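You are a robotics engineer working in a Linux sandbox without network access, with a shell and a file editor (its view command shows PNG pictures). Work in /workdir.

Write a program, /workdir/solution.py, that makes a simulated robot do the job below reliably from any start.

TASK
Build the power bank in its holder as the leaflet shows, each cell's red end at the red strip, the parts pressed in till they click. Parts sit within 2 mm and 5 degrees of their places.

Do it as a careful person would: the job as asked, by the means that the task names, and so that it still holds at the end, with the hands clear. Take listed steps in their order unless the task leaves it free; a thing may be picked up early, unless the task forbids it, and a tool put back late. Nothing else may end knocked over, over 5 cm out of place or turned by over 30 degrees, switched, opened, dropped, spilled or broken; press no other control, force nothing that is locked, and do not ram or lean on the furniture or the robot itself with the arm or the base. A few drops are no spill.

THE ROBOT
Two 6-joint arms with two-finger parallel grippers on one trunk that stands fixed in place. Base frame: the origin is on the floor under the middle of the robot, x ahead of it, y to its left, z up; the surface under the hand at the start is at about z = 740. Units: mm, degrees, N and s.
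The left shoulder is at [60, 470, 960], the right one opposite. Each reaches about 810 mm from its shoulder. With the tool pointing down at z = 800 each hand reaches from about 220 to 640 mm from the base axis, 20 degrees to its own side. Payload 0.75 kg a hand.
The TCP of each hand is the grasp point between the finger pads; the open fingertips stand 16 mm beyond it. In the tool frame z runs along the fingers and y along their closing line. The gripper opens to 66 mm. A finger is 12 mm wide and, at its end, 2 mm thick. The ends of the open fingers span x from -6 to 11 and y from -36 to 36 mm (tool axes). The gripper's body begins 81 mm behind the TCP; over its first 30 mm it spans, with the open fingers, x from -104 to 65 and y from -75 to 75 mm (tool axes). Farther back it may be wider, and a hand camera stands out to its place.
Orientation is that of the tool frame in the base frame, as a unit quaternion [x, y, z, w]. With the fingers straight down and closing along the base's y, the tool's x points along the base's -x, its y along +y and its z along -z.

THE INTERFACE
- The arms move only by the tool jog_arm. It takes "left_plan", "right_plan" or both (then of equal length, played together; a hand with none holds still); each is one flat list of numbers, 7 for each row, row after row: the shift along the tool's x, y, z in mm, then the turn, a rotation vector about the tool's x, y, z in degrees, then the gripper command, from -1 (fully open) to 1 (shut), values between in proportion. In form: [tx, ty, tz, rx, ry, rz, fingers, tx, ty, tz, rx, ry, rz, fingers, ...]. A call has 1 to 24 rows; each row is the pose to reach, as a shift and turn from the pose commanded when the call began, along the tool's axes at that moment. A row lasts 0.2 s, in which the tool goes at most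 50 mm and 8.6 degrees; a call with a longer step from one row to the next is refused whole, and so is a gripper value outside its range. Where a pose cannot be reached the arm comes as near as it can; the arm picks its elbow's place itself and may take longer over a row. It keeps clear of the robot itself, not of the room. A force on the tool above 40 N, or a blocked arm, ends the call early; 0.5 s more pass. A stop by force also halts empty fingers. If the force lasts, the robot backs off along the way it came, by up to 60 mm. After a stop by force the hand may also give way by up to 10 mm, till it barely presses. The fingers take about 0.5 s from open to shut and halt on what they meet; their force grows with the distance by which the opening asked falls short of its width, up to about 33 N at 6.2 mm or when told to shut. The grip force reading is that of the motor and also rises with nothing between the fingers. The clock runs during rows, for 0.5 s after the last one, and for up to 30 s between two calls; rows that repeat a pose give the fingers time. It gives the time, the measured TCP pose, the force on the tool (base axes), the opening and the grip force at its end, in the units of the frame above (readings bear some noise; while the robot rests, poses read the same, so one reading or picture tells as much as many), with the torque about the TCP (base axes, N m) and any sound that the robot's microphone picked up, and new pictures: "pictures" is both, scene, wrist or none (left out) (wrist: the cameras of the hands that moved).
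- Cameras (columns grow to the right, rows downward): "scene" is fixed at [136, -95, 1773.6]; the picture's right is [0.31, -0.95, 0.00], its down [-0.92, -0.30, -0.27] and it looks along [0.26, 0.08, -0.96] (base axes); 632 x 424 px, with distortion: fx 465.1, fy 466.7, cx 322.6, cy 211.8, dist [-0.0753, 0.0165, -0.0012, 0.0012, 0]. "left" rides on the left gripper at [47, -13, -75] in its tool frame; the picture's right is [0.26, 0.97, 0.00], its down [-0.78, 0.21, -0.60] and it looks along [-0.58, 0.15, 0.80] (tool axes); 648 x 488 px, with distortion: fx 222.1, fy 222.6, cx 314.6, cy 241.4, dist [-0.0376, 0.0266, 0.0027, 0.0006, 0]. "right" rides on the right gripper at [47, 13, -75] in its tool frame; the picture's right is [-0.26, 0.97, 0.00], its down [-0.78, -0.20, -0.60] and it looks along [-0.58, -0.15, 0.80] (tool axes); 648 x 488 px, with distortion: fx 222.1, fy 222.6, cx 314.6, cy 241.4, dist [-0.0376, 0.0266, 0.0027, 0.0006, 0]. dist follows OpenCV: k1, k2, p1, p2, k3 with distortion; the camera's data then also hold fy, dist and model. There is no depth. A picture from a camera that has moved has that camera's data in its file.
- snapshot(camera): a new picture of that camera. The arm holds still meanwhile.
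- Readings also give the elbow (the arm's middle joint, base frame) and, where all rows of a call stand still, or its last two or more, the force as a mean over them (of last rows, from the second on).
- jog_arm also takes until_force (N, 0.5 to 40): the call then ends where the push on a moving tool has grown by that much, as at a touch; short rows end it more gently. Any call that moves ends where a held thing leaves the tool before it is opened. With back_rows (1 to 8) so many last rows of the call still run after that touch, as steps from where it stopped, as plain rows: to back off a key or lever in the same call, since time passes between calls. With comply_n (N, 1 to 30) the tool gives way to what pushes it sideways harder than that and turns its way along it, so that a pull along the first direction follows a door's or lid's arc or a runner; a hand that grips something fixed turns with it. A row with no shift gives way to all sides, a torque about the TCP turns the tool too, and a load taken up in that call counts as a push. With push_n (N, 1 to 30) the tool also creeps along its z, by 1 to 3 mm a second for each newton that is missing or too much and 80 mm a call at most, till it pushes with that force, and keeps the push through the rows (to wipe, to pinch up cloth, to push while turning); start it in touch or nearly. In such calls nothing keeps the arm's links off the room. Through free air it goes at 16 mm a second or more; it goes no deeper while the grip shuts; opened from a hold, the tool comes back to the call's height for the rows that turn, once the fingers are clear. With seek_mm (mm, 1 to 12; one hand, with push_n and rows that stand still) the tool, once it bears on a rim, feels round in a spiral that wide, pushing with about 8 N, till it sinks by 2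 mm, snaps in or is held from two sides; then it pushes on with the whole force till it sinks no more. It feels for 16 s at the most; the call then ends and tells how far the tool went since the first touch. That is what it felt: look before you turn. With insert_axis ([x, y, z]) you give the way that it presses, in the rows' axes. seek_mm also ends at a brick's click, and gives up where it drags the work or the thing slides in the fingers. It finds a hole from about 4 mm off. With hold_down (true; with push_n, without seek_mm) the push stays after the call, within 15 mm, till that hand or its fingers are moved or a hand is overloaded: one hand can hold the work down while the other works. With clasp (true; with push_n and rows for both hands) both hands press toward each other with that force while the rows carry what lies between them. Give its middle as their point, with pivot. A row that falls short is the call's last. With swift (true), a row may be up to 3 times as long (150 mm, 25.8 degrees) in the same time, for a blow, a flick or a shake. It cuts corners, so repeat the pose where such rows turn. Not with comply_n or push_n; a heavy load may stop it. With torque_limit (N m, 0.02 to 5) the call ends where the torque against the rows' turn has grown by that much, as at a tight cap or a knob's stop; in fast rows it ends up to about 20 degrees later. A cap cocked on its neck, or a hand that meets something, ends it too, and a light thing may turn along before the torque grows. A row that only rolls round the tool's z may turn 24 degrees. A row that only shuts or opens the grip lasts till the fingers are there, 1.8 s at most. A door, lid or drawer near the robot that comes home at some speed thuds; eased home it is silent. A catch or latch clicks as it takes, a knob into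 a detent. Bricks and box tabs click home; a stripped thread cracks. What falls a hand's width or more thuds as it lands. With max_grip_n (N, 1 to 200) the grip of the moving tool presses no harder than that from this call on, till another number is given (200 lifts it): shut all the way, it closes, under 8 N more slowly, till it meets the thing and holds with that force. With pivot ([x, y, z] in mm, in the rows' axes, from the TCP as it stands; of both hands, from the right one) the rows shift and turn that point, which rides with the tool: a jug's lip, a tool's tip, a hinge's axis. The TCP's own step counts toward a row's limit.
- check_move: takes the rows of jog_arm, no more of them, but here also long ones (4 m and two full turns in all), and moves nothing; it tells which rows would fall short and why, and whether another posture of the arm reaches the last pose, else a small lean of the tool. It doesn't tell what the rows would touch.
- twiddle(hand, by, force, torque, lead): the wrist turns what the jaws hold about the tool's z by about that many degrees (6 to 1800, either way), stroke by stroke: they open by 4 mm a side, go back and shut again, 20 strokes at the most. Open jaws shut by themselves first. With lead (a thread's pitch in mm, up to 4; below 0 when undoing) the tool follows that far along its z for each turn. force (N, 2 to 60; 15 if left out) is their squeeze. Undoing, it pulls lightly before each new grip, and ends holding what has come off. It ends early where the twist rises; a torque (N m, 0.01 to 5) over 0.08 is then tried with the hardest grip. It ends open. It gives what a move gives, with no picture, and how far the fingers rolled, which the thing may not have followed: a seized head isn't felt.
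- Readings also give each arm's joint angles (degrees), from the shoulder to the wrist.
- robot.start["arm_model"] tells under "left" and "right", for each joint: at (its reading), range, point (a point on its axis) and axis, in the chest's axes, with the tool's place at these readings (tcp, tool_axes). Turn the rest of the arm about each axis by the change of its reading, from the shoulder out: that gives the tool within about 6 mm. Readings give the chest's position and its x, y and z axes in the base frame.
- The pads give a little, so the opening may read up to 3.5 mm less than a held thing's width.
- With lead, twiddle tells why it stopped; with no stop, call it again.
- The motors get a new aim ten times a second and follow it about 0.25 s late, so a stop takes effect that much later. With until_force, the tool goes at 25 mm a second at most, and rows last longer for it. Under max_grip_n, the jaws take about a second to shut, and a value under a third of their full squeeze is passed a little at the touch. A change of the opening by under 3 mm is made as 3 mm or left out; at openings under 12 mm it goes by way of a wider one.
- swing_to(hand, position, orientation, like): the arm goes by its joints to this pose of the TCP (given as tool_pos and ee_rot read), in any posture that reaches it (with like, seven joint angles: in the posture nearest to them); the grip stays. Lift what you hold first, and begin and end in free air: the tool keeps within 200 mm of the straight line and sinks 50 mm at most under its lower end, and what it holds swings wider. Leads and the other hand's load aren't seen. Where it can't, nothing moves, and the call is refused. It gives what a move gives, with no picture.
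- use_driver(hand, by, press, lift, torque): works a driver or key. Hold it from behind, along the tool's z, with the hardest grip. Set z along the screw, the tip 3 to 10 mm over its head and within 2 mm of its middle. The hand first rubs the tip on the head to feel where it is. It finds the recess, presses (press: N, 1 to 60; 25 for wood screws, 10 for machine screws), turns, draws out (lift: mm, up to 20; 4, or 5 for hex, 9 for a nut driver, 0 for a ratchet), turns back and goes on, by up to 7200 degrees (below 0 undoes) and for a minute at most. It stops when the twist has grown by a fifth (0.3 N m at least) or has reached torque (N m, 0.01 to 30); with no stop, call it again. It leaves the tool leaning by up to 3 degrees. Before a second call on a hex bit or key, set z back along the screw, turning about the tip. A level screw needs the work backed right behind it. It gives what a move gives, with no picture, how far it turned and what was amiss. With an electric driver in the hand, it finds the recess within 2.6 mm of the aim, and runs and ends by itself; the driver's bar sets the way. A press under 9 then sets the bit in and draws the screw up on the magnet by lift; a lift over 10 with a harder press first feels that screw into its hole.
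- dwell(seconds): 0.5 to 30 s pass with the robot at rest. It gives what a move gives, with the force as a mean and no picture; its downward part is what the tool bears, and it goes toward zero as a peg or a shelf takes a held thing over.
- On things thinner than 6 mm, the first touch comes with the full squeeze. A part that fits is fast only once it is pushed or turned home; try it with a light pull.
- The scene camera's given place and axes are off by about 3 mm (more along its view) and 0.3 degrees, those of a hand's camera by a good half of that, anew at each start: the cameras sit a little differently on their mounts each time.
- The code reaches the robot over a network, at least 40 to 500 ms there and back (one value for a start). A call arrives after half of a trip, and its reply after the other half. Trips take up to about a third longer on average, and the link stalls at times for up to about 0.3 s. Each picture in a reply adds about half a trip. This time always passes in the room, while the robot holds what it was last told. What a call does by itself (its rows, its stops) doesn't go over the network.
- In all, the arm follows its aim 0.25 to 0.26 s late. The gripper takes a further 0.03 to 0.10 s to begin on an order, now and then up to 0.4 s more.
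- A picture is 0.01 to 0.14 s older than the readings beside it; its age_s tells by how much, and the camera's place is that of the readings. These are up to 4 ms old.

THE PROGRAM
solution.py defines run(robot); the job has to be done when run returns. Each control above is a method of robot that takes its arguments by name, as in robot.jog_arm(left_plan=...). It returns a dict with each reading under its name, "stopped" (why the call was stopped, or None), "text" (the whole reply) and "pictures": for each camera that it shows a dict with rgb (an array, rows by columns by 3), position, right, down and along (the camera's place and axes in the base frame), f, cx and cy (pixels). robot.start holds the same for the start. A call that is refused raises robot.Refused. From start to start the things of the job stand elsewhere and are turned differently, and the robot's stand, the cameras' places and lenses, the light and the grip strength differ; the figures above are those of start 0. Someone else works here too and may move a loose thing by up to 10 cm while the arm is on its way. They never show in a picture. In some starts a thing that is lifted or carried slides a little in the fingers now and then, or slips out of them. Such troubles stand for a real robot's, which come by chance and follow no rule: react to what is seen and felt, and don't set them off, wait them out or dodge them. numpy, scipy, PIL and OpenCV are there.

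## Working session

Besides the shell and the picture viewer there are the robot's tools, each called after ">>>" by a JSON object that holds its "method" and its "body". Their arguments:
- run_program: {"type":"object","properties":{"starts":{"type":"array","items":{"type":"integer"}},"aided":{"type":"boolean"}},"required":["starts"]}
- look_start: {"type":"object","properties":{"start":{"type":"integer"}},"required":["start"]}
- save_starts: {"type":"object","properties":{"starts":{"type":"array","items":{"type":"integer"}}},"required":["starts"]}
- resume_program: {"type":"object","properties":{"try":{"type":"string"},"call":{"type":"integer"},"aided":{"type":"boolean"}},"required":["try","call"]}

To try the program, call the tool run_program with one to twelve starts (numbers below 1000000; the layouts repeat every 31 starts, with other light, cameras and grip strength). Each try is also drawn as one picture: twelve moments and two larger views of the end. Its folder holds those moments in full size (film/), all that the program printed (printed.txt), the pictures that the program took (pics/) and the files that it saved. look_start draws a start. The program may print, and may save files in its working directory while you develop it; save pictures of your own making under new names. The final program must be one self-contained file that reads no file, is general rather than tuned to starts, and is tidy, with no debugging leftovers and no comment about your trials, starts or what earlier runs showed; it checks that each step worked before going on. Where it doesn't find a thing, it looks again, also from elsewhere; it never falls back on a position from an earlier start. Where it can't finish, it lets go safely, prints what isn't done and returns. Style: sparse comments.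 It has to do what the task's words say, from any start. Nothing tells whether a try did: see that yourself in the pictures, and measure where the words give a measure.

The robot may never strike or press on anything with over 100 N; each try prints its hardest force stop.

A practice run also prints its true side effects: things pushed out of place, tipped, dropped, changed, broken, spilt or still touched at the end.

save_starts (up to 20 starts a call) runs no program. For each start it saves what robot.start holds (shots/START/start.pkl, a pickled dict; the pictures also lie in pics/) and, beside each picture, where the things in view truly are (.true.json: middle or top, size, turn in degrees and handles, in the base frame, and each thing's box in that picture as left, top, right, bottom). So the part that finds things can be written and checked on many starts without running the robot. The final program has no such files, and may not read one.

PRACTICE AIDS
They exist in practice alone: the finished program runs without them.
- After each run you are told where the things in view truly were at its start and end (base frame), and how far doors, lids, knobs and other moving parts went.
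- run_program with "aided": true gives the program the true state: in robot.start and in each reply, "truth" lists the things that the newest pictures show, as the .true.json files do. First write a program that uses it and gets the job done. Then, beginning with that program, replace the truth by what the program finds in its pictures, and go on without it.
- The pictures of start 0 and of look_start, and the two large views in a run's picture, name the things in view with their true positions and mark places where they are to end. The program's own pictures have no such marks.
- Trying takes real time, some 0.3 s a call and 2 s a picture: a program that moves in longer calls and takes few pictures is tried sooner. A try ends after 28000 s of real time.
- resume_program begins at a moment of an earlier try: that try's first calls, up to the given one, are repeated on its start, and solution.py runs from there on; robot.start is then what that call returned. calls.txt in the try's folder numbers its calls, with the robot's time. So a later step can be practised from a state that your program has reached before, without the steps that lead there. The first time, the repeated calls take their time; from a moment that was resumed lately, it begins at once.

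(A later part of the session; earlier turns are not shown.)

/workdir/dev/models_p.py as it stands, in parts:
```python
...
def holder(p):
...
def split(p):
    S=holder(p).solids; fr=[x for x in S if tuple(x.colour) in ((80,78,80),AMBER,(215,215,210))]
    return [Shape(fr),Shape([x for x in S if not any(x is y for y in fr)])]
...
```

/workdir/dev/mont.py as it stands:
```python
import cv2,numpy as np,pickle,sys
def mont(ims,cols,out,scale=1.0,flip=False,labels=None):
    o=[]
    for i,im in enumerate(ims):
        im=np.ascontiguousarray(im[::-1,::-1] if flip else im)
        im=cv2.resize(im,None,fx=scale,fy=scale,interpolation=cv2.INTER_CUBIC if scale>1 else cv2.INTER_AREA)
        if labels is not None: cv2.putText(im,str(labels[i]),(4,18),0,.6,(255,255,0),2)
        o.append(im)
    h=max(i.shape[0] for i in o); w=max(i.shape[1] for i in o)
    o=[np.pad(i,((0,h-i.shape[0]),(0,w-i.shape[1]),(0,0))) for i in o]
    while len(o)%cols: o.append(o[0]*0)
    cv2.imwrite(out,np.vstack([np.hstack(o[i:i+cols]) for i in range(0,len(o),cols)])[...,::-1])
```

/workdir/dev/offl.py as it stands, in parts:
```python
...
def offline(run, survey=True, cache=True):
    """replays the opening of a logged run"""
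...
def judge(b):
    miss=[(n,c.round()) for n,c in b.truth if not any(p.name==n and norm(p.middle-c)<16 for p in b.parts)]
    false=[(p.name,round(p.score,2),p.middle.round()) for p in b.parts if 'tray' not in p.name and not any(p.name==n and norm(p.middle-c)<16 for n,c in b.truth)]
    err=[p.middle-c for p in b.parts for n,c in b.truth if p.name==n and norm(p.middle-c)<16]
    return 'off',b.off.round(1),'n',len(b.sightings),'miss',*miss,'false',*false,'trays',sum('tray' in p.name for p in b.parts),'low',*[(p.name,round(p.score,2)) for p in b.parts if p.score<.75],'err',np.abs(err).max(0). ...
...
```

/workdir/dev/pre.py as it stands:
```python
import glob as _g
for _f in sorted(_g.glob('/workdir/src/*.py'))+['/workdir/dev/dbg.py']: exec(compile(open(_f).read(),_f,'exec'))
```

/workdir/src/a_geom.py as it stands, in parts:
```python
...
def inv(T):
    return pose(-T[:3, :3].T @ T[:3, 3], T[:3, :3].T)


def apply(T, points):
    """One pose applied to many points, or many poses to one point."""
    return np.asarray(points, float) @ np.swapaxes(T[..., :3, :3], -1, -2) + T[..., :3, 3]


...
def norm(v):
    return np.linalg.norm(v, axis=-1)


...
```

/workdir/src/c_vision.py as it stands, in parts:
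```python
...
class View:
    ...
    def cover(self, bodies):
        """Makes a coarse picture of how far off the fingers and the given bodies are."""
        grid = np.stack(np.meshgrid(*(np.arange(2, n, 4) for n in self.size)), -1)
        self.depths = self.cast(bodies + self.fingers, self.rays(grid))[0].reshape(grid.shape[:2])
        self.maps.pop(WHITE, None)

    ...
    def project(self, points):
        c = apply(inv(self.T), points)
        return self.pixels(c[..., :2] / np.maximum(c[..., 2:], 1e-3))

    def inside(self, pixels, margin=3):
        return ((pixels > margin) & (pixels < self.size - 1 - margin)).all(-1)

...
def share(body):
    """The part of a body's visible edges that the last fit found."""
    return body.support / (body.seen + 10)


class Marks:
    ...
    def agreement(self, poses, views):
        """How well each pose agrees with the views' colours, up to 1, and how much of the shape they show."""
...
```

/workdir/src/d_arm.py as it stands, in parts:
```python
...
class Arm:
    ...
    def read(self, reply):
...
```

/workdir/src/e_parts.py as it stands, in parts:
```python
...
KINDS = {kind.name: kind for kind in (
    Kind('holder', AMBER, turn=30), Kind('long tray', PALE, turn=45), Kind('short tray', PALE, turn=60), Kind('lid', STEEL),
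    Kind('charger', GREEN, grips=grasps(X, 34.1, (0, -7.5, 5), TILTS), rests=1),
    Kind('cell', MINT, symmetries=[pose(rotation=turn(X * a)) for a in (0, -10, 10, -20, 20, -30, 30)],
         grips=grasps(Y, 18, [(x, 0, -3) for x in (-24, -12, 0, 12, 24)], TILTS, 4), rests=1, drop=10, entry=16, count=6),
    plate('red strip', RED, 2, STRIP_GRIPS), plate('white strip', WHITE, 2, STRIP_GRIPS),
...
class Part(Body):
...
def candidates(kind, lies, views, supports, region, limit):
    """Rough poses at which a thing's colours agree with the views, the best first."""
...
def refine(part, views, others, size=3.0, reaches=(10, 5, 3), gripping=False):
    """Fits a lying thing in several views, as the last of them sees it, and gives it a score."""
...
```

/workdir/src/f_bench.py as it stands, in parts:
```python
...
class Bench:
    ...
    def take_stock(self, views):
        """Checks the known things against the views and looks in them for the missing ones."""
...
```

```bash
cd /workdir && cat src/i_lid.py src/j_job.py dev/offl.py dev/trace.py dev/r1.py dev/r2.py dev/rec.py
```

```text
# ---------------------------------------------------------------- the lid, which is too wide for one hand

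CLASP = 6.0
STAND = Shape([box(-32, 32, -77, 77, -20, 11, PALE, True)], 20)


def clasp_for(bench, arm, lid, places):
    """The tool's pose in the lid's frame with the pad of the outer finger on the arm's own end of the lid."""
    options, around = [], bench.obstacles(lid)
    for tilt, lean, flip in itertools.product(range(16, 48, 4), range(-24, 25, 4), SIDES):
        z = turn(-Y * lean) @ turn(-X * tilt * arm.sign) @ -Z
        x = unit(np.cross(z, Y)) * flip
        R = np.c_[x, np.cross(z, x), z]
        T = pose((0, 92 * arm.sign, 6) - R @ (TIP + Y * OPEN / 2 * np.sign(R[1, 1]) * arm.sign), R)
        options.append((strain(arm.joints_for(places @ T)).max() + (lean / 10) ** 2 + ((tilt - 15) / 15) ** 2 + (x[0] < 0), T))
    for cost, T in sorted(options, key=lambda option: option[0]):
        hands = [hand(P @ T, OPEN) for P in places]
        if np.isfinite(cost) and all(clearance(h[2:], around) > 5 and clearance(h[:2], around) > 1 for h in hands):
            return T
    raise GiveUp('the lid cannot be reached')


def carry(holds, poses, step=8, pictures='wrist', free=True):
    """Takes both hands through poses of the lid."""
    paths = {arm: [arm.tool] + [T @ hold for T in poses] for arm, hold in holds.items()}
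    counts = [int(max(max(np.divide(gap(*tools[k:k + 2]), (step, 3))) for tools in paths.values())) + 2 for k in range(len(poses))]
    move({arm: arm.joints_for(np.array([blend(A, B, u) for A, B, n in zip(tools, tools[1:], counts) for u in np.arange(1, n + 1) / n]))
          for arm, tools in paths.items()}, pictures, free, 2)


def find_lid(bench, lid, holds, marks=()):
    """Fits the lid between the hands, corrects their poses by the marks, and gives their poses in its frame."""
    views, bodies = [bench.view(arm) for arm in bench.arms], bench.scene([lid, *marks])
    cameras = [view.T for view in views]
    T = blend(*(arm.tool @ inv(hold) for arm, hold in holds.items()), 0.5)
    span, own = bench.arms[0].tip - bench.arms[1].tip, np.subtract(*(apply(T @ hold, TIP) for hold in holds.values()))
    lid.T = turned(T, np.degrees(np.cross(unit(own), unit(span))), apply(T, lid.shape.middle))
    for size in (1.5, 4):
        freedoms = [freedom([view], arm.tip, 0.9, 0.3) for view, arm in zip(views, bench.arms)]
        freedoms += [freedom([lid], lid.middle, size, lid.T[:3, :3].T * [[size / 2], [1.5 * size], [size / 2]])]
        freedoms += [freedom(views + [lid], lid.middle, 2, 0.6)] * bool(marks)
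        Fit([(view, bodies) for view in views], freedoms, (10 * size, 8, 3))
        if share(lid) > 0.55:
            for arm, view, camera in zip(bench.arms, views, cameras):
                arm.local = view.T @ inv(camera) @ arm.local
            return {arm: inv(lid.T) @ arm.tool for arm in bench.arms}
    raise Setback('the lid is not between the hands')


def bear(bench, lid, force):
    """Changes the force with which the hands press on the lid's ends."""
    aims = {}
    for arm in bench.arms:
        push = -lid.T[:3, 1] * arm.sign * force
        aims[arm] = arm.aim + np.outer(np.r_[np.linspace(0, 1, 8)[1:], 1], arm.give(arm.q, push - arm.push))
        arm.push = push
    send(aims, 'wrist')


def lay_lid(bench, lid, place):
    """Carries the lid between both hands and sets it on the shell."""
    places = np.array([lid.T, flat(*lid.T[:2, 3], place[2, 3] + 28, heading(lid.T[:3, 0])), shifted(place, Z * 28), place])
    holds, marks = {arm: clasp_for(bench, arm, lid, places) for arm in bench.arms}, bench.landmarks()

    def backed(distance):
        return {arm: shifted(hold, Y * arm.sign * distance) for arm, hold in holds.items()}
    for arm in sorted(bench.arms, key=lambda arm: -arm.q[1]):
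        arm.grip = OPEN
        bench.travel(arm, shifted(lid.T @ backed(10)[arm], Z * 30), 'wrist')
        if not take_bearing(bench, arm, [lid], 4):
            raise Setback('the lid is not where it was')
    carry(backed(6), [lid.T])
    if not all([take_bearing(bench, arm, [lid]) for arm in bench.arms]):
        raise Setback('the lid is not where it was')
    for distance in (3, 2.5, 0):
        carry(backed(distance), [lid.T], 2, 'none', distance > 0)
    bear(bench, lid, CLASP)
    holds = find_lid(bench, lid, holds)
    if abs(lid.T[2, 3] - TABLE - 20) < 4 and gap(lid.T, place)[0] > 50:
        bench.stands.append(Body(STAND, lid.T))
    carry(holds, [shifted(lid.T, Z * 18), places[1]], 5)
    holds = find_lid(bench, lid, holds)
    carry(holds, [places[2]], 10)
    for height in (16, 8, 6, 6, 6, 6):
        holds = find_lid(bench, lid, holds, marks)
        off = overhang(lid, place)
        if np.abs(off[:, :2]).max() < 1.3 and off[:, 2].max() < 10:
            break
        carry(holds, [shifted(place, Z * height)], 3)
    carry(holds, [place], 2, free=False)
    holds = find_lid(bench, lid, holds, marks)
    bear(bench, lid, 0)
    carry(backed(10), [lid.T, shifted(lid.T, Z * 28)], 4, 'none', False)


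def overhang(lid, place):
    """How far the lid's two ends are from their places."""
    ends = np.outer(SIDES, Y * 90)
    return apply(inv(place) @ lid.T, ends) - ends


def inspect_lid(bench, lid):
    view = bench.look(lid.middle, 150, X - Z)
    camera, bench.shell.T = view.T, bench.holder.T
    Fit([(view, bench.scene([lid, bench.shell, bench.holder]))],
        [freedom([view], lid.middle, 3, 1), freedom([lid], lid.middle, (2.5, 2.5, 1), (0.5, 1, 1.5)),
         freedom([bench.shell], bench.shell.middle, (0.5, 0.5, 0), (0, 0, 0.25))], (20, 8, 4, 3))
    if share(lid) < 0.5:
        raise Setback('the lid is not on the shell')


def wipe(bench, lid, side, end):
    """Tips a corner of the lid that hangs over down beside the shell's lip, and draws it in against that."""
    corner, inner = apply(lid.T, [(side * 29, end * 82, 13), (0, end * 53, 13)])
    arm, T = pressing(bench, [corner, inner])
    T = touch(bench, arm, T, [lid])
    for arm.push, shift in ((-4 * Z, 0), (2 * unit(inner - corner) - 4 * Z, 0.8)):
        glide(arm, shifted(T, (inner - corner) * shift), step=3, free=False)
    arm.push = np.zeros(3)
    rise(arm, 20)


def close(bench, lid, place):
    """Gets the lid onto the shell, squares it up and presses it home."""
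    if np.abs(overhang(lid, bench.shell.T @ place)).max() > 9:
        lay_lid(bench, lid, bench.shell.T @ place)
    wiped = 0
    for attempt in range(9):
        inspect_lid(bench, lid)
        off = overhang(lid, bench.shell.T @ place)
        if np.abs(off).max() > 9:
            break
        if np.abs(off[:, :2]).max() > 0.9 and wiped < 2 or attempt and not wiped:
            end = int(off[:, 1].mean() > 0) if abs(off[:, 1].mean()) > 0.7 else np.abs(off[:, 0]).argmax()
            wipe(bench, lid, np.sign(off[end, 0]), SIDES[end])
            wiped += 1
        elif press(bench, *pressing(bench, [apply(lid.T, Z * 13)]), [lid]):
            lid.seated = True
            return
        else:
            wiped = 0
    raise Setback('the lid does not click')


# ---------------------------------------------------------------- the job

def prepare(bench):
    for arm in bench.arms:
        arm.swing(arm.aim)
        bench.park(arm)
        bench.find_mount(arm)
    bench.find_holder()
    for arm in bench.arms:
        bench.tour(arm)
    bench.survey()


def locate(bench, name):
    """The next loose part of a kind, made sure of by a close look."""
    for slant in ((0, 0), (0.6, 0), (0, 0.6), (0, -0.6), None):
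        for _ in range(4):
            loose = [p for p in bench.parts if p.name == name and not p.seated]
            if not loose:
                break
            part = min(loose, key=lambda p: norm(p.middle - bench.holder.middle) + 500 * p.failures)
            if bench.examine(part):
                return part
            bench.parts.remove(part)
            bench.look_round(part.middle)
        if slant:
            bench.survey(slant)
    raise GiveUp(f'no {name} was found')


def recover(bench):
    """Gets both hands into free air after a setback, and gives the parts that they have lost."""
    lost = []
    for arm in bench.arms:
        arm.push = np.zeros(3)
        if arm.held and (not gripped(arm) or arm.held is bench.other(arm).held and gripped(bench.other(arm))):
            part = arm.held
            let_go(arm, 14)
            lost += [part] * (part is not bench.other(arm).held)
    for arm in sorted(bench.arms, key=lambda arm: arm.held is not None):
        if arm.tip[2] < TABLE + 70:
            rise(arm, 40)
        arm.swing(arm.aim)
        if not arm.held:
            bench.park(arm)
    return lost


def put_in(bench, name, place):
    """Takes a part to its place step by step, planning anew after each, till it is seated."""
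    part, amiss = None, False
    for _ in range(40):
        try:
            if amiss:
                for part in recover(bench):
                    bench.parts.remove(part)
                    bench.look_round(part.middle * (1, 1, 0) + Z * TABLE)
                part, amiss = next((arm.held for arm in bench.arms if arm.held), None), False
            if not bench.named('lid'):
                locate(bench, 'lid')
            part = part or locate(bench, name)
            if name == 'lid':
                return close(bench, part, place)
            bearer = next((arm for arm in bench.arms if arm.held), None)
            steps = Planner(bench, part, bench.shell.T @ place).plan()
            if bearer and (steps is None or part.failures > 1):
                set_down(bench, bearer)
                part.failures, part = 0, None
            elif steps is None:
                part.failures += 1
                if part.failures > 2:
                    raise GiveUp(f'there is no way to take the {name} to its place')
                part = None
            else:
                bench.park(bench.other(steps[0].arm))
                {'pick': pick, 'rest': rest, 'pass': hand_over, 'seat': seat}[steps[0].what](bench, part, steps[0])
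                if part.seated:
                    return
        except Setback:
            amiss = True
    raise GiveUp(f'the {name} would not go in')


def withdraw(bench):
    """Leaves the hands empty and clear of the work."""
    for _ in range(3):
        try:
            recover(bench)
            for arm in bench.arms:
                if arm.held:
                    set_down(bench, arm)
                    bench.park(arm)
            return
        except Setback:
            continue


def run(robot):
    bench, left = Bench(robot), list(STEPS)
    try:
        prepare(bench)
        while left:
            put_in(bench, *left[0])
            left.pop(0)
        print('The power bank is built.')
    except (GiveUp, Setback) as trouble:
        print(f'Stopped, since {trouble}. Not put in: {", ".join(name for name, _ in left)}.')
    withdraw(bench)
exec(open('/workdir/dev/pre.py').read())
def offline(run, survey=True, cache=True):
    """replays the opening of a logged run"""
    D=load(run); L=[(i,r) for i,(n,k,r) in enumerate(D['log']) if i and r.get('pictures')]
    b=Bench(type('R',(),dict(start=D['log'][0][2],Refused=KeyError))); it=iter(L)
    def nxt(*a,**k):
        i,r=next(it)
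        for A in b.arms: A.read(r)
        b.at=i; return next(A for A in b.arms if A.side in r['pictures'])
    first=next(int(l.split()[0]) for l in open(rundir(run)+'/trace.txt') if 'STOCK' in l)
    idx=[i for i,r in L if i<=first]
    g=globals(); old=g['send']; g['send']=nxt
    b.look=lambda *a,**k:b.view(nxt())
    f='/tmp/cal_%s.pkl'%rundir(run).split('/')[-1]
    if cache and os.path.exists(f):
        restore(b,pickle.load(open(f,'rb')))
        for _ in idx[:-8]: nxt()
    else:
        for A in b.arms: b.find_mount(A)
        b.find_holder()
        while b.at<idx[-9]:
            A=nxt()
            if b.sight(A,[b.holder.T] if sum(s[0] is A for s in b.sightings)<3 else None): b.calibrate()
        pickle.dump(state(b),open(f,'wb'))
    g['send']=old; b.views=[b.look() for _ in range(8)]
    T={}
    for n,k,r in D['log'][:first+1]:
        for t in r.get('truth',[]):
            if t['name'] in NAMES and not any(n==NAMES[t['name']] and norm(c-t['centre'])<5 for n,c in T.values()): T[len(T)]=(NAMES[t['name']],np.array(t['centre']))
            if t['name']=='lower shell': b.off=b.holder.T[:3,3]+(0,0,22)-t['centre']
    b.truth=[(n,c+b.off) for n,c in T.values()]
    return b
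def judge(b):
    miss=[(n,c.round()) for n,c in b.truth if not any(p.name==n and norm(p.middle-c)<16 for p in b.parts)]
    false=[(p.name,round(p.score,2),p.middle.round()) for p in b.parts if 'tray' not in p.name and not any(p.name==n and norm(p.middle-c)<16 for n,c in b.truth)]
    err=[p.middle-c for p in b.parts for n,c in b.truth if p.name==n and norm(p.middle-c)<16]
    return 'off',b.off.round(1),'n',len(b.sightings),'miss',*miss,'false',*false,'trays',sum('tray' in p.name for p in b.parts),'low',*[(p.name,round(p.score,2)) for p in b.parts if p.score<.75],'err',np.abs(err).max(0).round()
if __name__=='__main__' and sys.argv[0].endswith('offl.py'):
    for d in sorted(sum([_g.glob('/workdir/runs/'+a+'*') for a in sys.argv[1:]],[])):
        t=time.time(); b=offline(d.split('/')[-1]); t1=time.time(); b.take_stock(b.views); print(d[-11:],*judge(b),'t %.0f %.0f'%(t1-t,time.time()-t1),flush=True)


NAMES={'red contact strip':'red strip','white contact strip':'white strip','protection board':'guard','round cell':'cell','charger board':'charger','charge gauge':'gauge','power button':'button','torch module':'torch','upper shell':'lid'}
def last_truth():
    for n,k,r in LOG[::-1]:
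        if r.get('pictures') and 'truth' in r: return r['truth']
    return []
def tr(part):
    t=[x for x in last_truth() if NAMES.get(x['name'])==part.name]
    if not t: return ''
    x=min(t,key=lambda x:norm(part.middle-x['centre'])); return 'true %s t%d y%d'%(np.array(x['centre']).astype(int),x['tilt'],x['yaw'])
def ps(p): return '%s z%s h%.0f'%(p.middle.round(1),p.T[:3,2].round(2),heading(p.T[:3,0]))
VERB=[1]
def say(level,*a):
    if not OUT: OUT.append(open('trace.txt','w',buffering=1))
    print(calls(),*a,file=OUT[0])
    if level<=LOUD[0]: print(calls(),*a)
OUT=[]; LOUD=[0]; MARKS=[]
def crash():
    import traceback; t=traceback.format_exc(); say(9,t); print('CRASH',calls(),' / '.join(l.strip()[:150] for l in t.splitlines()[-6:] if '^^' not in l))
def finish():
    dump(); print('steps',' '.join(MARKS),'| calls',calls(),'cpu %.0f'%time.process_time())
def traced(name,after,before=None):
    obj,_,attr=name.rpartition('.'); f=getattr(globals()[obj],attr) if obj else globals()[attr]
    def g(*a,**k):
        c=before(*a,**k) if before else None
        try: r=f(*a,**k)
        except Setback as e:
            if not hasattr(e,'told'): e.told=1; say(0,'SETBACK in',name,str(e)[:110])
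            raise
        after(r,c,*a,**k); return r
    setattr(globals()[obj],attr,g) if obj else globals().__setitem__(attr,g)
def tilt_of(T): return angle_between(T[:3,2],-Z)
traced('Planner.plan',lambda r,c,s:say(1,'PLAN',s.part.name,r and ' '.join('%s:%s/%.0f@%.0f%s'%(x.what,x.arm.side[0],tilt_of(x.T@x.grip),apply(x.grip,TIP)[0],'L%d'%x.lean if x.lean else '') for x in r)))
traced('find_hold',lambda r,c,b,a,*_:say(2,' hold d',(apply(a.hold@inv(c),TIP)-TIP).round(1),turn_of(a.hold@inv(c)).round(1),'sh %.2f op %.1f'%(share(a.held),a.opening),tr(a.held)),lambda b,a,*_:a.hold)
def _tb(r,c,b,a,m,*_):
    s=''
    if a.held:
        T=a.tool@a.hold; P=min((b.shell.T@p for n,p in STEPS if n==a.held.name),key=lambda P:norm(P[:3,3]-T[:3,3])); P=a.held.kind.likes(P,T)
        s='rel %s %s sh %.2f %s'%((T[:3,3]-P[:3,3]).round(1),turn_of(T@inv(P)).round(1),share(a.held),tr(a.held))
    say(2,' bearing',r,(a.tip-c).round(1),'sh %.2f'%(sum(x.support for x in m)/(1+sum(x.seen for x in m))),s)
traced('take_bearing',_tb,lambda b,a,*_:a.tip)
traced('load',lambda r,c,a,f,*_:f and say(1+(len(f)==1),' load',a.clicked,len(LOG)-c[1]-1,(a.tip-c[0]).round(1),LOG[-2][2][a.side+'_wrist_force'],a.reply['stopped'] or ''),lambda a,*_:(a.tip,len(LOG)))
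traced('offset_in_touch',lambda r,c,b,a,*_:say(1,' touch',r[0].round(1),'ends',r[1].round(1),r[2].round(1),tr(a.held)))
traced('Bench.examine',lambda r,c,b,p:say(1,'EXAMINE',p.name,r,ps(p),tr(p)))
traced('pick',lambda r,c,b,p,*a:say(2,' picked'))
traced('check_grip',lambda *a:0)
for _n in ('seat','rest','hand_over','recover','locate','close','lay_lid','touch','prepare'): traced(_n,lambda *a:0)
traced('put_in',lambda r,c,b,n,p:(MARKS.append('%s%d'%(n[:2],calls())),say(1,'DONE',n)))
traced('set_down',lambda *a:say(0,'SET DOWN'))
traced('Bench.take_stock',lambda r,c,b,v:say(1,'STOCK',' | '.join('%s %.2f %s'%(p.name[:5],p.score,p.middle.round().astype(int)) for p in b.parts if not p.seated)))
traced('inspect_lid',lambda r,c,b,lid:say(1,' overhang',*overhang(lid,b.shell.T@STEPS[-1][1]).round(1),'%.2f'%share(lid),tr(lid)))
traced('wipe',lambda r,c,b,l,s,e:say(1,' wiped',s,e))
traced('confirm',lambda r,c,b,p,m:say(1,' confirmed %.2f'%share(p),tr(p)))
_rec=recover
def recover(b):
    FAILS.append(calls())
    if len(FAILS)==CFG.get('fails',12)+1: raise GiveUp('too many setbacks')
    return _rec(b)
FAILS=[]
traced('Bench.look',lambda r,c,b,t,*a,**k:say(2,' look',unit(t-r.T[:3,3]).round(2),'%.0f'%norm(t-r.T[:3,3])))
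_refine=refine
def refine(part,views,*a,**k):
    import sys
    T=part.T; m=part.middle; _refine(part,views,*a,**k)
    if sys._getframe(1).f_code.co_name=='examine' and VERB[0]>2: print('   way',part.T[:3,2].round(1),part.T[:3,0].round(1),'%.2f %.2f'%(part.score,share(part)))
    if sys._getframe(1).f_code.co_name=='pick': say(2,' refit',(part.middle-m).round(1),turn_of(part.T@inv(T)).round(0),'sc %.2f sh %.2f'%(part.score,share(part)),ps(part),tr(part))
traced('Bench.__init__',lambda r,c,b,*a:BENCH.append(b))
def _fl(r,c,b,lid,h,m=()):
    P=b.shell.T@STEPS[-1][1]; E=inv(P)@lid.T
    say(1,' lid',E[:3,3].round(1),turn_of(E).round(1),'sh %.2f %.2f'%(share(lid),sum(x.support for x in m)/(1+sum(x.seen for x in m))),*[apply(v,TIP).round(1) for v in r.values()],tr(lid))
traced('find_lid',_fl)
traced('clasp_for',lambda r,c,b,a,l,p:say(1,' clasp',a.side,r[:3,2].round(2),r[:3,0].round(2),strain(a.joints_for(p@r)).round(1)))
_run=run
def run(robot):
    robot=Rec(robot); VERB[0]=CFG.get('v',2); LOUD[0]=CFG.get('loud',0)
    try: _run(robot)
    except Exception: crash()
    finally: finish()
def run(robot):
    robot=Rec(robot); VERB[0]=CFG.get('v',2); LOUD[0]=CFG.get('loud',1)
    try:
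        b=resumed(robot,*CFG['st'])
        for n in CFG.get('seated',[]): p=b.named(n); p.seated=True; p.T=b.shell.T@dict(STEPS)[n]
        exec(CFG.get('pre',''))
        for k in CFG['steps']: put_in(b,*STEPS[k])
    except GiveUp as e: say(0,'GIVEUP',e)
    except Exception: crash()
    finally: finish()


import pickle, time, os, copy, glob
np.set_printoptions(precision=2, suppress=True, linewidth=200)
LOG = []; STATES = {}; BENCH = []; BASE = [0]
def calls(): return BASE[0] + len(LOG) - 1
def light(r):
    r = dict(r, pictures={c: dict(p, rgb=None) for c, p in r.get('pictures', {}).items()}, text='')
    if 'truth' in r: r['truth'] = [{k: t[k] for k in ('name', 'centre', 'yaw', 'tilt')} for t in r['truth']]
    return r
class Rec:
    def __init__(s, r): s.r = r; s.start = r.start; s.Refused = r.Refused; LOG.append(('start', {}, r.start))
    def __getattr__(s, n):
        def f(**k):
            if BENCH: STATES[calls()] = state(BENCH[0])
            x = getattr(s.r, n)(**k)
            if n != 'check_move': LOG.append((n, k, light(x)))
            return x
        return f
def dump(**k):
    if BENCH: STATES[calls()] = state(BENCH[0])
    pickle.dump(STATES, open('states.pkl', 'wb'))
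    pickle.dump(dict(k, log=LOG, base=BASE[0]), open('log.pkl', 'wb'))
def state(b):
    return dict(calls=calls(), holder=b.holder.T, shell=b.shell.T, sight=[(s[0].side, *s[1:]) for s in b.sightings], parts=[(p.name, p.T, p.seated) for p in b.parts], sided=[len(p.symmetries) < len(p.kind.symmetries) for p in b.parts],
              arms=[dict({k: copy.deepcopy(v) for k, v in a.__dict__.items() if k not in ('reply', 'robot', 'held')}, held=b.parts.index(a.held) if a.held in b.parts else None) for a in b.arms])
def restore(b, st):
    b.holder.T = st['holder']; b.shell.T = st.get('shell', st['holder']); b.sightings = [(b.arms[s[0] == 'right'], *s[1:]) for s in st['sight']]
    b.parts = [Part(n, T) for n, T, _ in st['parts']]
    for p, (_, _, s) in zip(b.parts, st['parts']): p.seated = s
    for p, s in zip(b.parts, st.get('sided', [])): p.symmetries = p.symmetries[::1 + s]
    for a, d in zip(b.arms, st['arms']): a.__dict__.update(copy.deepcopy(d)); a.held = None if d['held'] is None else b.parts[d['held']]
def resumed(robot, run, call):
    b = Bench(robot); d = glob.glob('/workdir/runs/%03d_*' % run if isinstance(run, int) else '/workdir/runs/' + run)[0]
    st = pickle.load(open(d + '/states.pkl', 'rb'))[call] if isinstance(call, int) else pickle.load(open(d + '/' + call + '.pkl', 'rb'))
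    restore(b, st); BASE[0] = st['calls']; return b
```

```bash
cd /workdir; cat dev/dbg.py; cat /tmp/v.py; ls runs | tail -8; ls /tmp/*.py /tmp/cal_*
```

```text
import sys,pickle,time; sys.path.insert(0,'/workdir/dev')
from mont import mont
import numpy as np, cv2
np.set_printoptions(precision=2,suppress=True,linewidth=200)
def overlay(view,bodies,scale=2,crop=None,gam=.7,m=None):
    im=(255*(view.rgb.clip(0,255)/255.)**gam).astype(np.uint8)
    im=cv2.resize(im,None,fx=scale,fy=scale,interpolation=cv2.INTER_CUBIC)
    if m is None: m=view.edge_points(bodies,3000); good=np.ones(len(m['n']),bool)
    else: good=m['good']
    px=(view.pixels(m['n'])+.5)*scale-.5
    for p,g in zip(px,good): cv2.circle(im,tuple(int(round(v*16)) for v in p),8,(255,255,0) if g else (255,0,255),-1,cv2.LINE_8,4)
    if crop is not None:
        c,w,h=crop; c=view.project(c)*scale; x=int(np.clip(c[0]-w/2,0,im.shape[1]-w)); y=int(np.clip(c[1]-h/2,0,im.shape[0]-h)); im=im[y:y+h,x:x+w]
    return im
def paramfit(build,p,keys,fits,pick,prior=2.0):
    """one Gauss-Newton step on shape parameters with the fits' freedoms eliminated; build(p)->list of shapes, pick(body)->index or None"""
    base=build(p); D=[]
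    for k in keys:
        q=type(p)(p); q[k]+=1e-3; D.append([(a.points-b.points)/1e-3 for a,b in zip(build(q),base)])
    H=np.eye(len(keys))/prior**2; g=np.zeros(len(keys))
    for fit in fits:
        Js,Ks,r,w=[],[],[],[]
        for m in fit.matches:
            K=np.zeros((len(m['J']),len(keys)))
            for b,body in enumerate(m['bodies']):
                j=pick(body)
                if j is None: continue
                i=m['body']==b; s=body.shape; e=m['edge'][i]; u=(s.span[e,0]+(s.span[e,1]-s.span[e,0])*m['u'][i])[:,None]
                for k in range(len(keys)):
                    d=D[k][j][s.ends[e,0]]*(1-u)+D[k][j][s.ends[e,1]]*u
                    K[i,k]=((d@body.T[:3,:3].T)*m['pull'][i]).sum(1)
            ww=m['quality']*np.exp(-.5*(m['miss']/1.0)**2); t=ww.sum(1)
            Js.append(m['J']);Ks.append(K);r.append((ww*m['miss']).sum(1)/(t+1e-9));w.append(m['weight']*t/(t+.15))
        if not Js: continue
        J,K,r,w=map(np.concatenate,(Js,Ks,r,w))
        A=(J.T*w)@J+np.eye(J.shape[1]); B=(J.T*w)@K
        H+=(K.T*w)@K-B.T@np.linalg.solve(A,B); g+=(K.T*w)@r-B.T@np.linalg.solve(A,(J.T*w)@r-fit.theta)
    d=np.linalg.solve(H,g)
    for k,v in zip(keys,d): p[k]=float(p[k]+v)
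    return dict(zip(keys,np.sqrt(np.diag(np.linalg.inv(H)))))
def show(p,sd=None): print(','.join(f'{k}={v:.2f}'+(f'[{sd[k]:.1f}]' if sd and sd.get(k,0)>.1 else '') for k,v in p.items()))
def crop(view,c,half,scale,gam=.8):
    p=view.project(np.array(c,float)); M=np.array([[-scale,0,(p[0]+half)*scale],[0,-scale,(p[1]+half)*scale]])
    return cv2.warpAffine((255*(view.rgb.clip(0,255)/255.)**gam).astype(np.uint8),M,(int(2*half*scale),)*2,flags=cv2.INTER_CUBIC)
class P(dict):
    __getattr__=dict.__getitem__
def arm_of(reply,side):
    class R: start=reply
    return Arm(R,side)
def replay_aims(D,side):
    """yields (index,name,q before,q,aim,previous row's aim)"""
    A=arm_of(D['log'][0][2],side); T=linkage(A.shoulder,A.q)[2]
    for i,(n,k,r) in enumerate(D['log']):
        if n=='swing_to' and k['hand']==side: prev=T; T=pose(k['position'],Rotation.from_quat(k['orientation']).as_matrix())
        elif n=='jog_arm' and side+'_plan' in k:
            rows=np.reshape(k[side+'_plan'],(-1,7)); Ts=[T]+[T@pose(x[:3],turn(x[3:6])) for x in rows]; T=Ts[-1]
            prev=next((t for t in Ts[::-1] if max(gap(t,T))>1e-3),T)
        else: continue
        q0=A.q; A.read(r); yield i,n,q0,A.q,angles(A.shoulder,T),angles(A.shoulder,prev)
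        if r['stopped']: T=linkage(A.shoulder,A.q)[2]
NAMES={'red contact strip':'red strip','white contact strip':'white strip','protection board':'guard','round cell':'cell','charger board':'charger','charge gauge':'gauge','power button':'button','torch module':'torch','upper shell':'lid'}
def truth(s):
    import json
    T={}
    for f in _g.glob(f'/workdir/shots/{s}/pics/*.true.json'):
        for t in json.load(open(f))['things']: T[(t['name'],tuple(t['centre']))]=t
    return list(T.values())
def rundir(run): return _g.glob('/workdir/runs/'+(run if '_' in str(run) else '%03d_*'%int(run)))[0]
class Pic(dict):
    def __getitem__(s,k):
        v=dict.__getitem__(s,k)
        return (cv2.imread(s.file)[...,::-1].copy() if v is None else cv2.imdecode(v,1) if v.ndim<3 else v) if k=='rgb' else v
def load(run):
    D=pickle.load(open(rundir(run)+'/log.pkl','rb'))
    files={c:sorted(_g.glob(rundir(run)+'/pics/*_%s.png'%c),key=lambda f:int(f.split('/')[-1].split('_')[0])) for c in ('left','right','scene')}
    for i,(_,_,r) in list(enumerate(D['log']))[::-1]:
        for c,p in r.get('pictures',{}).items():
            r['pictures'][c]=p=Pic(p); p.file=files[c].pop() if files[c] else None
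    if os.path.exists(rundir(run)+'/states.pkl'): D['states']=pickle.load(open(rundir(run)+'/states.pkl','rb'))
    return D
exec(open('/workdir/dev/rec.py').read())
def bench_at(D,call):
    b=Bench(type('R',(),dict(start=D['log'][0][2],Refused=KeyError))); restore(b,D['states'][call])
    for a in b.arms: a.reply=D['log'][call-D['base']][2]
    return b
def bench_of(D,run,name):
    b=Bench(type('R',(),dict(start=D['log'][0][2],Refused=KeyError))); restore(b,pickle.load(open(rundir(run)+f'/{name}.pkl','rb'))); return b
def views_of(D,b,idx):
    out=[]
    for k,i in idx:
        if k=='scene': continue
        A=b.arms[k=='right']; r=D['log'][i][2]; A.read(r); v=View(r['pictures'][k],A.camera_at(A.q),fingers=hand(A.tool,A.opening)[:2]); v.side=k; out.append(v)
    return out
def ortho(v,T,hx,hy,z,s=3):
    g=np.stack(np.meshgrid(np.arange(hy,-hy,-1/s),np.arange(hx,-hx,-1/s))[::-1],-1); P=apply(T,np.concatenate([g,np.full(g.shape[:2]+(1,),z)],-1))
    return cv2.remap(v.rgb,v.project(P).astype(np.float32),None,cv2.INTER_CUBIC)
exec(open('/workdir/dev/pre.py').read())
# usage: v.py run call,call,... [half scale cols]   (nearest earlier picture of each call)
D=load(sys.argv[1]); base=D['base']; ims=[]; lab=[]
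half=int(sys.argv[3]) if len(sys.argv)>3 else 70; sc=float(sys.argv[4]) if len(sys.argv)>4 else 3
for c in map(int,sys.argv[2].split(',')):
    while not D['log'][c-base][2].get('pictures'): c-=1
    n,k,r=D['log'][c-base]
    for side,p in r.get('pictures',{}).items():
        v=View(p,MOUNTS.get(side)); ims.append(crop(v,TIP+Z*3,half,sc) if half else cv2.resize(p['rgb'][::-1,::-1],None,fx=sc,fy=sc)); lab.append(c)
mont(ims,min(len(ims),int(sys.argv[5]) if len(sys.argv)>5 else 3),'/tmp/v.png',labels=lab)
049_start7
050_start7
051_start0
051_start1
051_start3
051_start5
051_start6
051_start8
/tmp/a.py
/tmp/a1.py
/tmp/a10.py
/tmp/a2.py
/tmp/a3.py
/tmp/a4.py
/tmp/a5.py
/tmp/a6.py
/tmp/a7.py
/tmp/a8.py
/tmp/a9.py
/tmp/b.py
/tmp/b1.py
/tmp/b2.py
/tmp/b3.py
/tmp/ba.py
/tmp/c.py
/tmp/c1.py
/tmp/c2.py
/tmp/cal_051_start0.pkl
/tmp/cal_051_start1.pkl
/tmp/cal_051_start3.pkl
/tmp/cal_051_start5.pkl
/tmp/cal_051_start6.pkl
/tmp/cal_051_start8.pkl
/tmp/cfg.py
/tmp/f1.py
/tmp/h1.py
/tmp/h2.py
/tmp/h3.py
/tmp/h4.py
/tmp/h5.py
/tmp/h6.py
/tmp/i_lid_tips.py
/tmp/m.py
/tmp/o.py
/tmp/p1.py
/tmp/p2.py
/tmp/st.py
/tmp/t.py
/tmp/t1.py
/tmp/t10.py
/tmp/t11.py
/tmp/t12.py
/tmp/t13.py
/tmp/t2.py
/tmp/t3.py
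/tmp/t4.py
/tmp/t5.py
/tmp/t6.py
/tmp/t7.py
/tmp/t8.py
/tmp/t9.py
/tmp/v.py
```

View /workdir/start0/pics/000_scene.png

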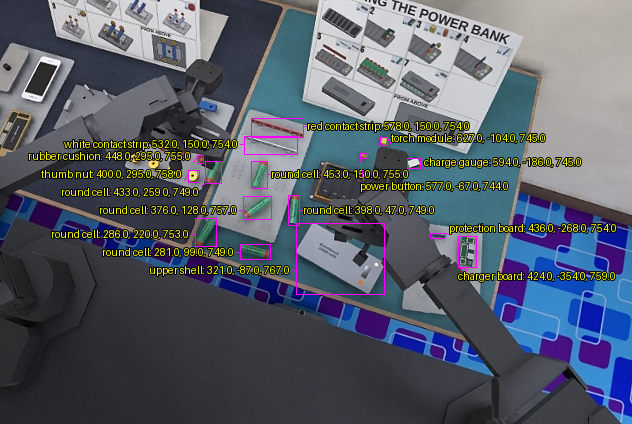

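```bash
cd /workdir && cat dev/pre.py dev/mont.py; cat > /tmp/s1.py <<'EOF'
import sys
exec(open('/workdir/dev/offl.py').read().split("if __name__")[0])
b=offline(sys.argv[1])
ims=[]
for v in b.views:
    im=np.ascontiguousarray((255*(v.rgb.clip(0,255)/255.)**.8).astype(np.uint8))
    for n,c in b.truth:
        p=v.project(c)
        if v.inside(p) and apply(inv(v.T),c)[2]>0: cv2.putText(im,n[:2],tuple(int(x) for x in p+8),0,.5,(255,0,255),1)
    ims.append(cv2.resize(im,None,fx=.75,fy=.75,interpolation=cv2.INTER_AREA))
mont(ims,4,'/tmp/v.png')
print(b.holder.T[:3,3],[(n,c.round()) for n,c in b.truth])
EOF
OMP_NUM_THREADS=1 python /tmp/s1.py 051_start3
```

```text
import glob as _g
for _f in sorted(_g.glob('/workdir/src/*.py'))+['/workdir/dev/dbg.py']: exec(compile(open(_f).read(),_f,'exec'))
import cv2,numpy as np,pickle,sys
def mont(ims,cols,out,scale=1.0,flip=False,labels=None):
    o=[]
    for i,im in enumerate(ims):
        im=np.ascontiguousarray(im[::-1,::-1] if flip else im)
        im=cv2.resize(im,None,fx=scale,fy=scale,interpolation=cv2.INTER_CUBIC if scale>1 else cv2.INTER_AREA)
        if labels is not None: cv2.putText(im,str(labels[i]),(4,18),0,.6,(255,255,0),2)
        o.append(im)
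    h=max(i.shape[0] for i in o); w=max(i.shape[1] for i in o)
    o=[np.pad(i,((0,h-i.shape[0]),(0,w-i.shape[1]),(0,0))) for i in o]
    while len(o)%cols: o.append(o[0]*0)
    cv2.imwrite(out,np.vstack([np.hstack(o[i:i+cols]) for i in range(0,len(o),cols)])[...,::-1])
[537.1  -43.96 740.  ] [('red strip', array([630., 191., 754.])), ('white strip', array([584., 191., 754.])), ('guard', array([ 630., -239.,  754.])), ('cell', array([410., 271., 755.])), ('cell', array([323., 240., 749.])), ('cell', array([322., 127., 749.])), ('cell', array([505., 245., 755.])), ('cell', array([446., 176., 755.])), ('cell', array([504.,  80., 749.])), ('charger', array([ 611., -324.,  759.])), ('gauge', array([646., -83., 745.])), ('button', array([ 647., -180.,  744.])), ('torch', array([ 423., -232.,  745.])), ('lid', array([377., -87., 767.]))]
```

View /tmp/v.png

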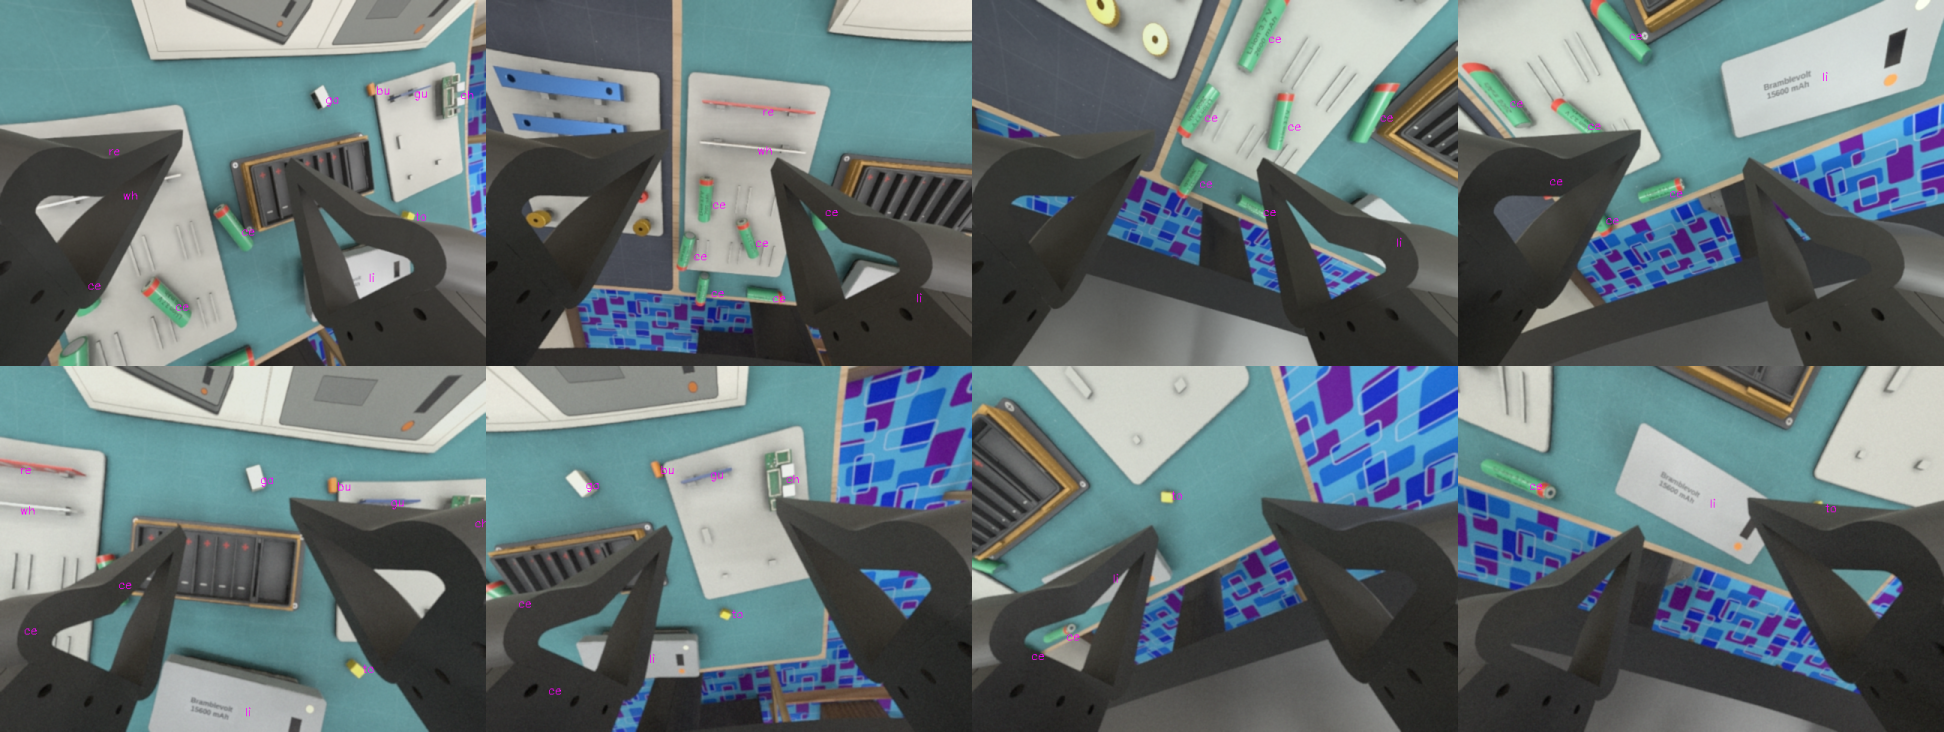

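```bash
cd /workdir && cat > /tmp/s2.py <<'EOF'
import sys
exec(open('/workdir/dev/offl.py').read().split("if __name__")[0])
_search=search
def search(name,views,others,region,wanted=1,lies=None,hints=()):
    kind=KINDS[name]; t=time.time()
    for view in views: view.cover(others)
    t1=time.time()
    rough=candidates(kind,kind.lies if lies is None else lies,views,others,region,wanted+2) if region else []
    t2=time.time()
    found=[Part(name,T) for T in [*hints,*rough]]; out=[]
    for k,part in enumerate(found):
        m=part.middle; a=kind.marks.agreement(part.T[None],views)
        refine(part,views,others); part.score+=.2*(k<len(hints))
        near=min([norm(m-c) for n,c in b.truth if n==name],default=-1)
        out.append('   %s z%.1f d%.0f a%.2f/%.1f -> mv%.0f sc%.2f sh%.2f'%(m.round(),part.T[2,2],near,a[0][0],a[1][0],norm(part.middle-m),part.score,share(part)))
    print(name,'t %.1f %.1f %.1f'%(t1-t,t2-t1,time.time()-t2))
    if name in sys.argv[2:]: print('\n'.join(out))
    return sorted((p for p in found if p.score > 0.5 and share(p) > (0.55 if name == 'white strip' else 0.25)), key=lambda p: -p.score)
b=offline(sys.argv[1]); b.take_stock(b.views); print(*judge(b))
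EOF
export OMP_NUM_THREADS=1; python /tmp/s2.py 051_start3 guard charger gauge 'short tray' & python /tmp/s2.py 051_start8 guard charger cell 'short tray' > /tmp/o8.txt; wait; cat /tmp/o8.txt
```

```text
long tray t 0.1 1.3 0.2
short tray t 0.1 1.5 0.2
   [ 557. -273.  748.] z1.0 d-1 a0.75/2.1 -> mv9 sc1.03 sh0.76
   [464. 194. 748.] z1.0 d-1 a0.63/3.0 -> mv4 sc1.03 sh0.83
   [568. 194. 746.] z1.0 d-1 a0.55/2.3 -> mv4 sc0.89 sh0.80
lid t 0.1 4.9 0.2
charger t 0.1 1.4 0.2
   [504. 254. 749.] z1.0 d588 a0.33/2.4 -> mv4 sc0.34 sh0.14
   [442. 172. 752.] z1.0 d524 a0.30/3.2 -> mv6 sc0.31 sh0.12
   [439. 179. 748.] z1.0 d532 a0.30/3.0 -> mv4 sc0.32 sh0.12
cell t 0.1 2.8 0.6
red strip t 0.2 3.7 0.1
white strip t 0.1 9.4 0.3
guard t 0.2 2.9 0.1
   [ 629. -250.  744.] z1.0 d14 a0.30/2.0 -> mv6 sc0.41 sh0.39
   [ 428. -431.  749.] z1.0 d279 a0.29/0.6 -> mv3 sc0.04 sh0.05
   [ 254. -498.  749.] z1.0 d457 a0.25/0.6 -> mv2 sc0.32 sh0.26
torch t 0.2 1.7 0.1
button t 0.2 5.7 0.1
gauge t 0.2 7.4 0.1
   [ 650. -328.  748.] z0.2 d246 a0.44/2.0 -> mv2 sc0.55 sh0.37
   [ 652. -347.  742.] z0.2 d264 a0.41/1.8 -> mv4 sc0.58 sh0.35
   [ 652. -348.  740.] z0.1 d265 a0.40/1.9 -> mv5 sc0.58 sh0.32
off [ 2.1 -9.   0. ] n 13 miss ('guard', array([ 630., -239.,  754.])) ('charger', array([ 611., -324.,  759.])) ('gauge', array([646., -83., 745.])) false ('gauge', np.float64(0.58), array([ 650., -351.,  738.])) trays 2 low ('gauge', np.float64(0.58)) err [5. 5. 4.]
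long tray t 0.1 1.2 0.2
short tray t 0.1 1.5 0.2
   [ 523. -291.  750.] z1.0 d-1 a0.72/2.1 -> mv8 sc1.15 sh0.88
   [465. 194. 749.] z1.0 d-1 a0.51/2.6 -> mv4 sc0.77 sh0.55
   [ 485. -286.  743.] z1.0 d-1 a0.51/2.3 -> mv5 sc0.54 sh0.07
lid t 0.1 8.0 0.2
charger t 0.1 2.1 0.2
   [502. 196. 749.] z1.0 d542 a0.32/2.6 -> mv4 sc0.30 sh0.15
   [506. 254. 753.] z1.0 d599 a0.32/1.8 -> mv3 sc0.31 sh0.20
   [412. 198. 756.] z1.0 d561 a0.32/2.6 -> mv7 sc0.34 sh0.17
cell t 0.1 4.0 0.5
   [411. 195. 753.] z1.0 d5 a0.85/2.8 -> mv0 sc1.25 sh0.83
   [510. 193. 752.] z1.0 d5 a0.74/2.6 -> mv2 sc1.19 sh0.85
   [520. 102. 753.] z1.0 d4 a0.70/3.8 -> mv5 sc1.11 sh0.64
   [512. 247. 751.] z1.0 d7 a0.67/1.9 -> mv4 sc1.05 sh0.77
   [340. 152. 747.] z1.0 d4 a0.66/2.5 -> mv2 sc0.97 sh0.64
   [332. 255. 747.] z1.0 d13 a0.65/1.9 -> mv3 sc0.80 sh0.33
   [500. 194. 753.] z1.0 d7 a0.63/2.8 -> mv1 sc0.92 sh0.64
   [422. 194. 749.] z1.0 d15 a0.62/2.9 -> mv5 sc0.87 sh0.57
red strip t 0.1 4.8 0.1
white strip t 0.1 11.4 0.2
guard t 0.2 4.9 0.1
   [ 402. -499.  749.] z1.0 d308 a0.18/0.8 -> mv1 sc0.16 sh0.22
   [ 323. -521.  740.] z0.0 d379 a0.18/1.0 -> mv2 sc0.34 sh0.27
   [ 688. -453.  744.] z0.1 d212 a0.17/1.1 -> mv1 sc0.20 sh0.13
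torch t 0.1 1.7 0.1
button t 0.1 6.4 0.1
gauge t 0.1 8.6 0.1
off [ 2.9 -7.3  0. ] n 13 miss ('guard', array([ 598., -261.,  754.])) ('cell', array([337., 244., 752.])) ('charger', array([ 564., -342.,  759.])) false trays 2 low err [5. 3. 3.]
```

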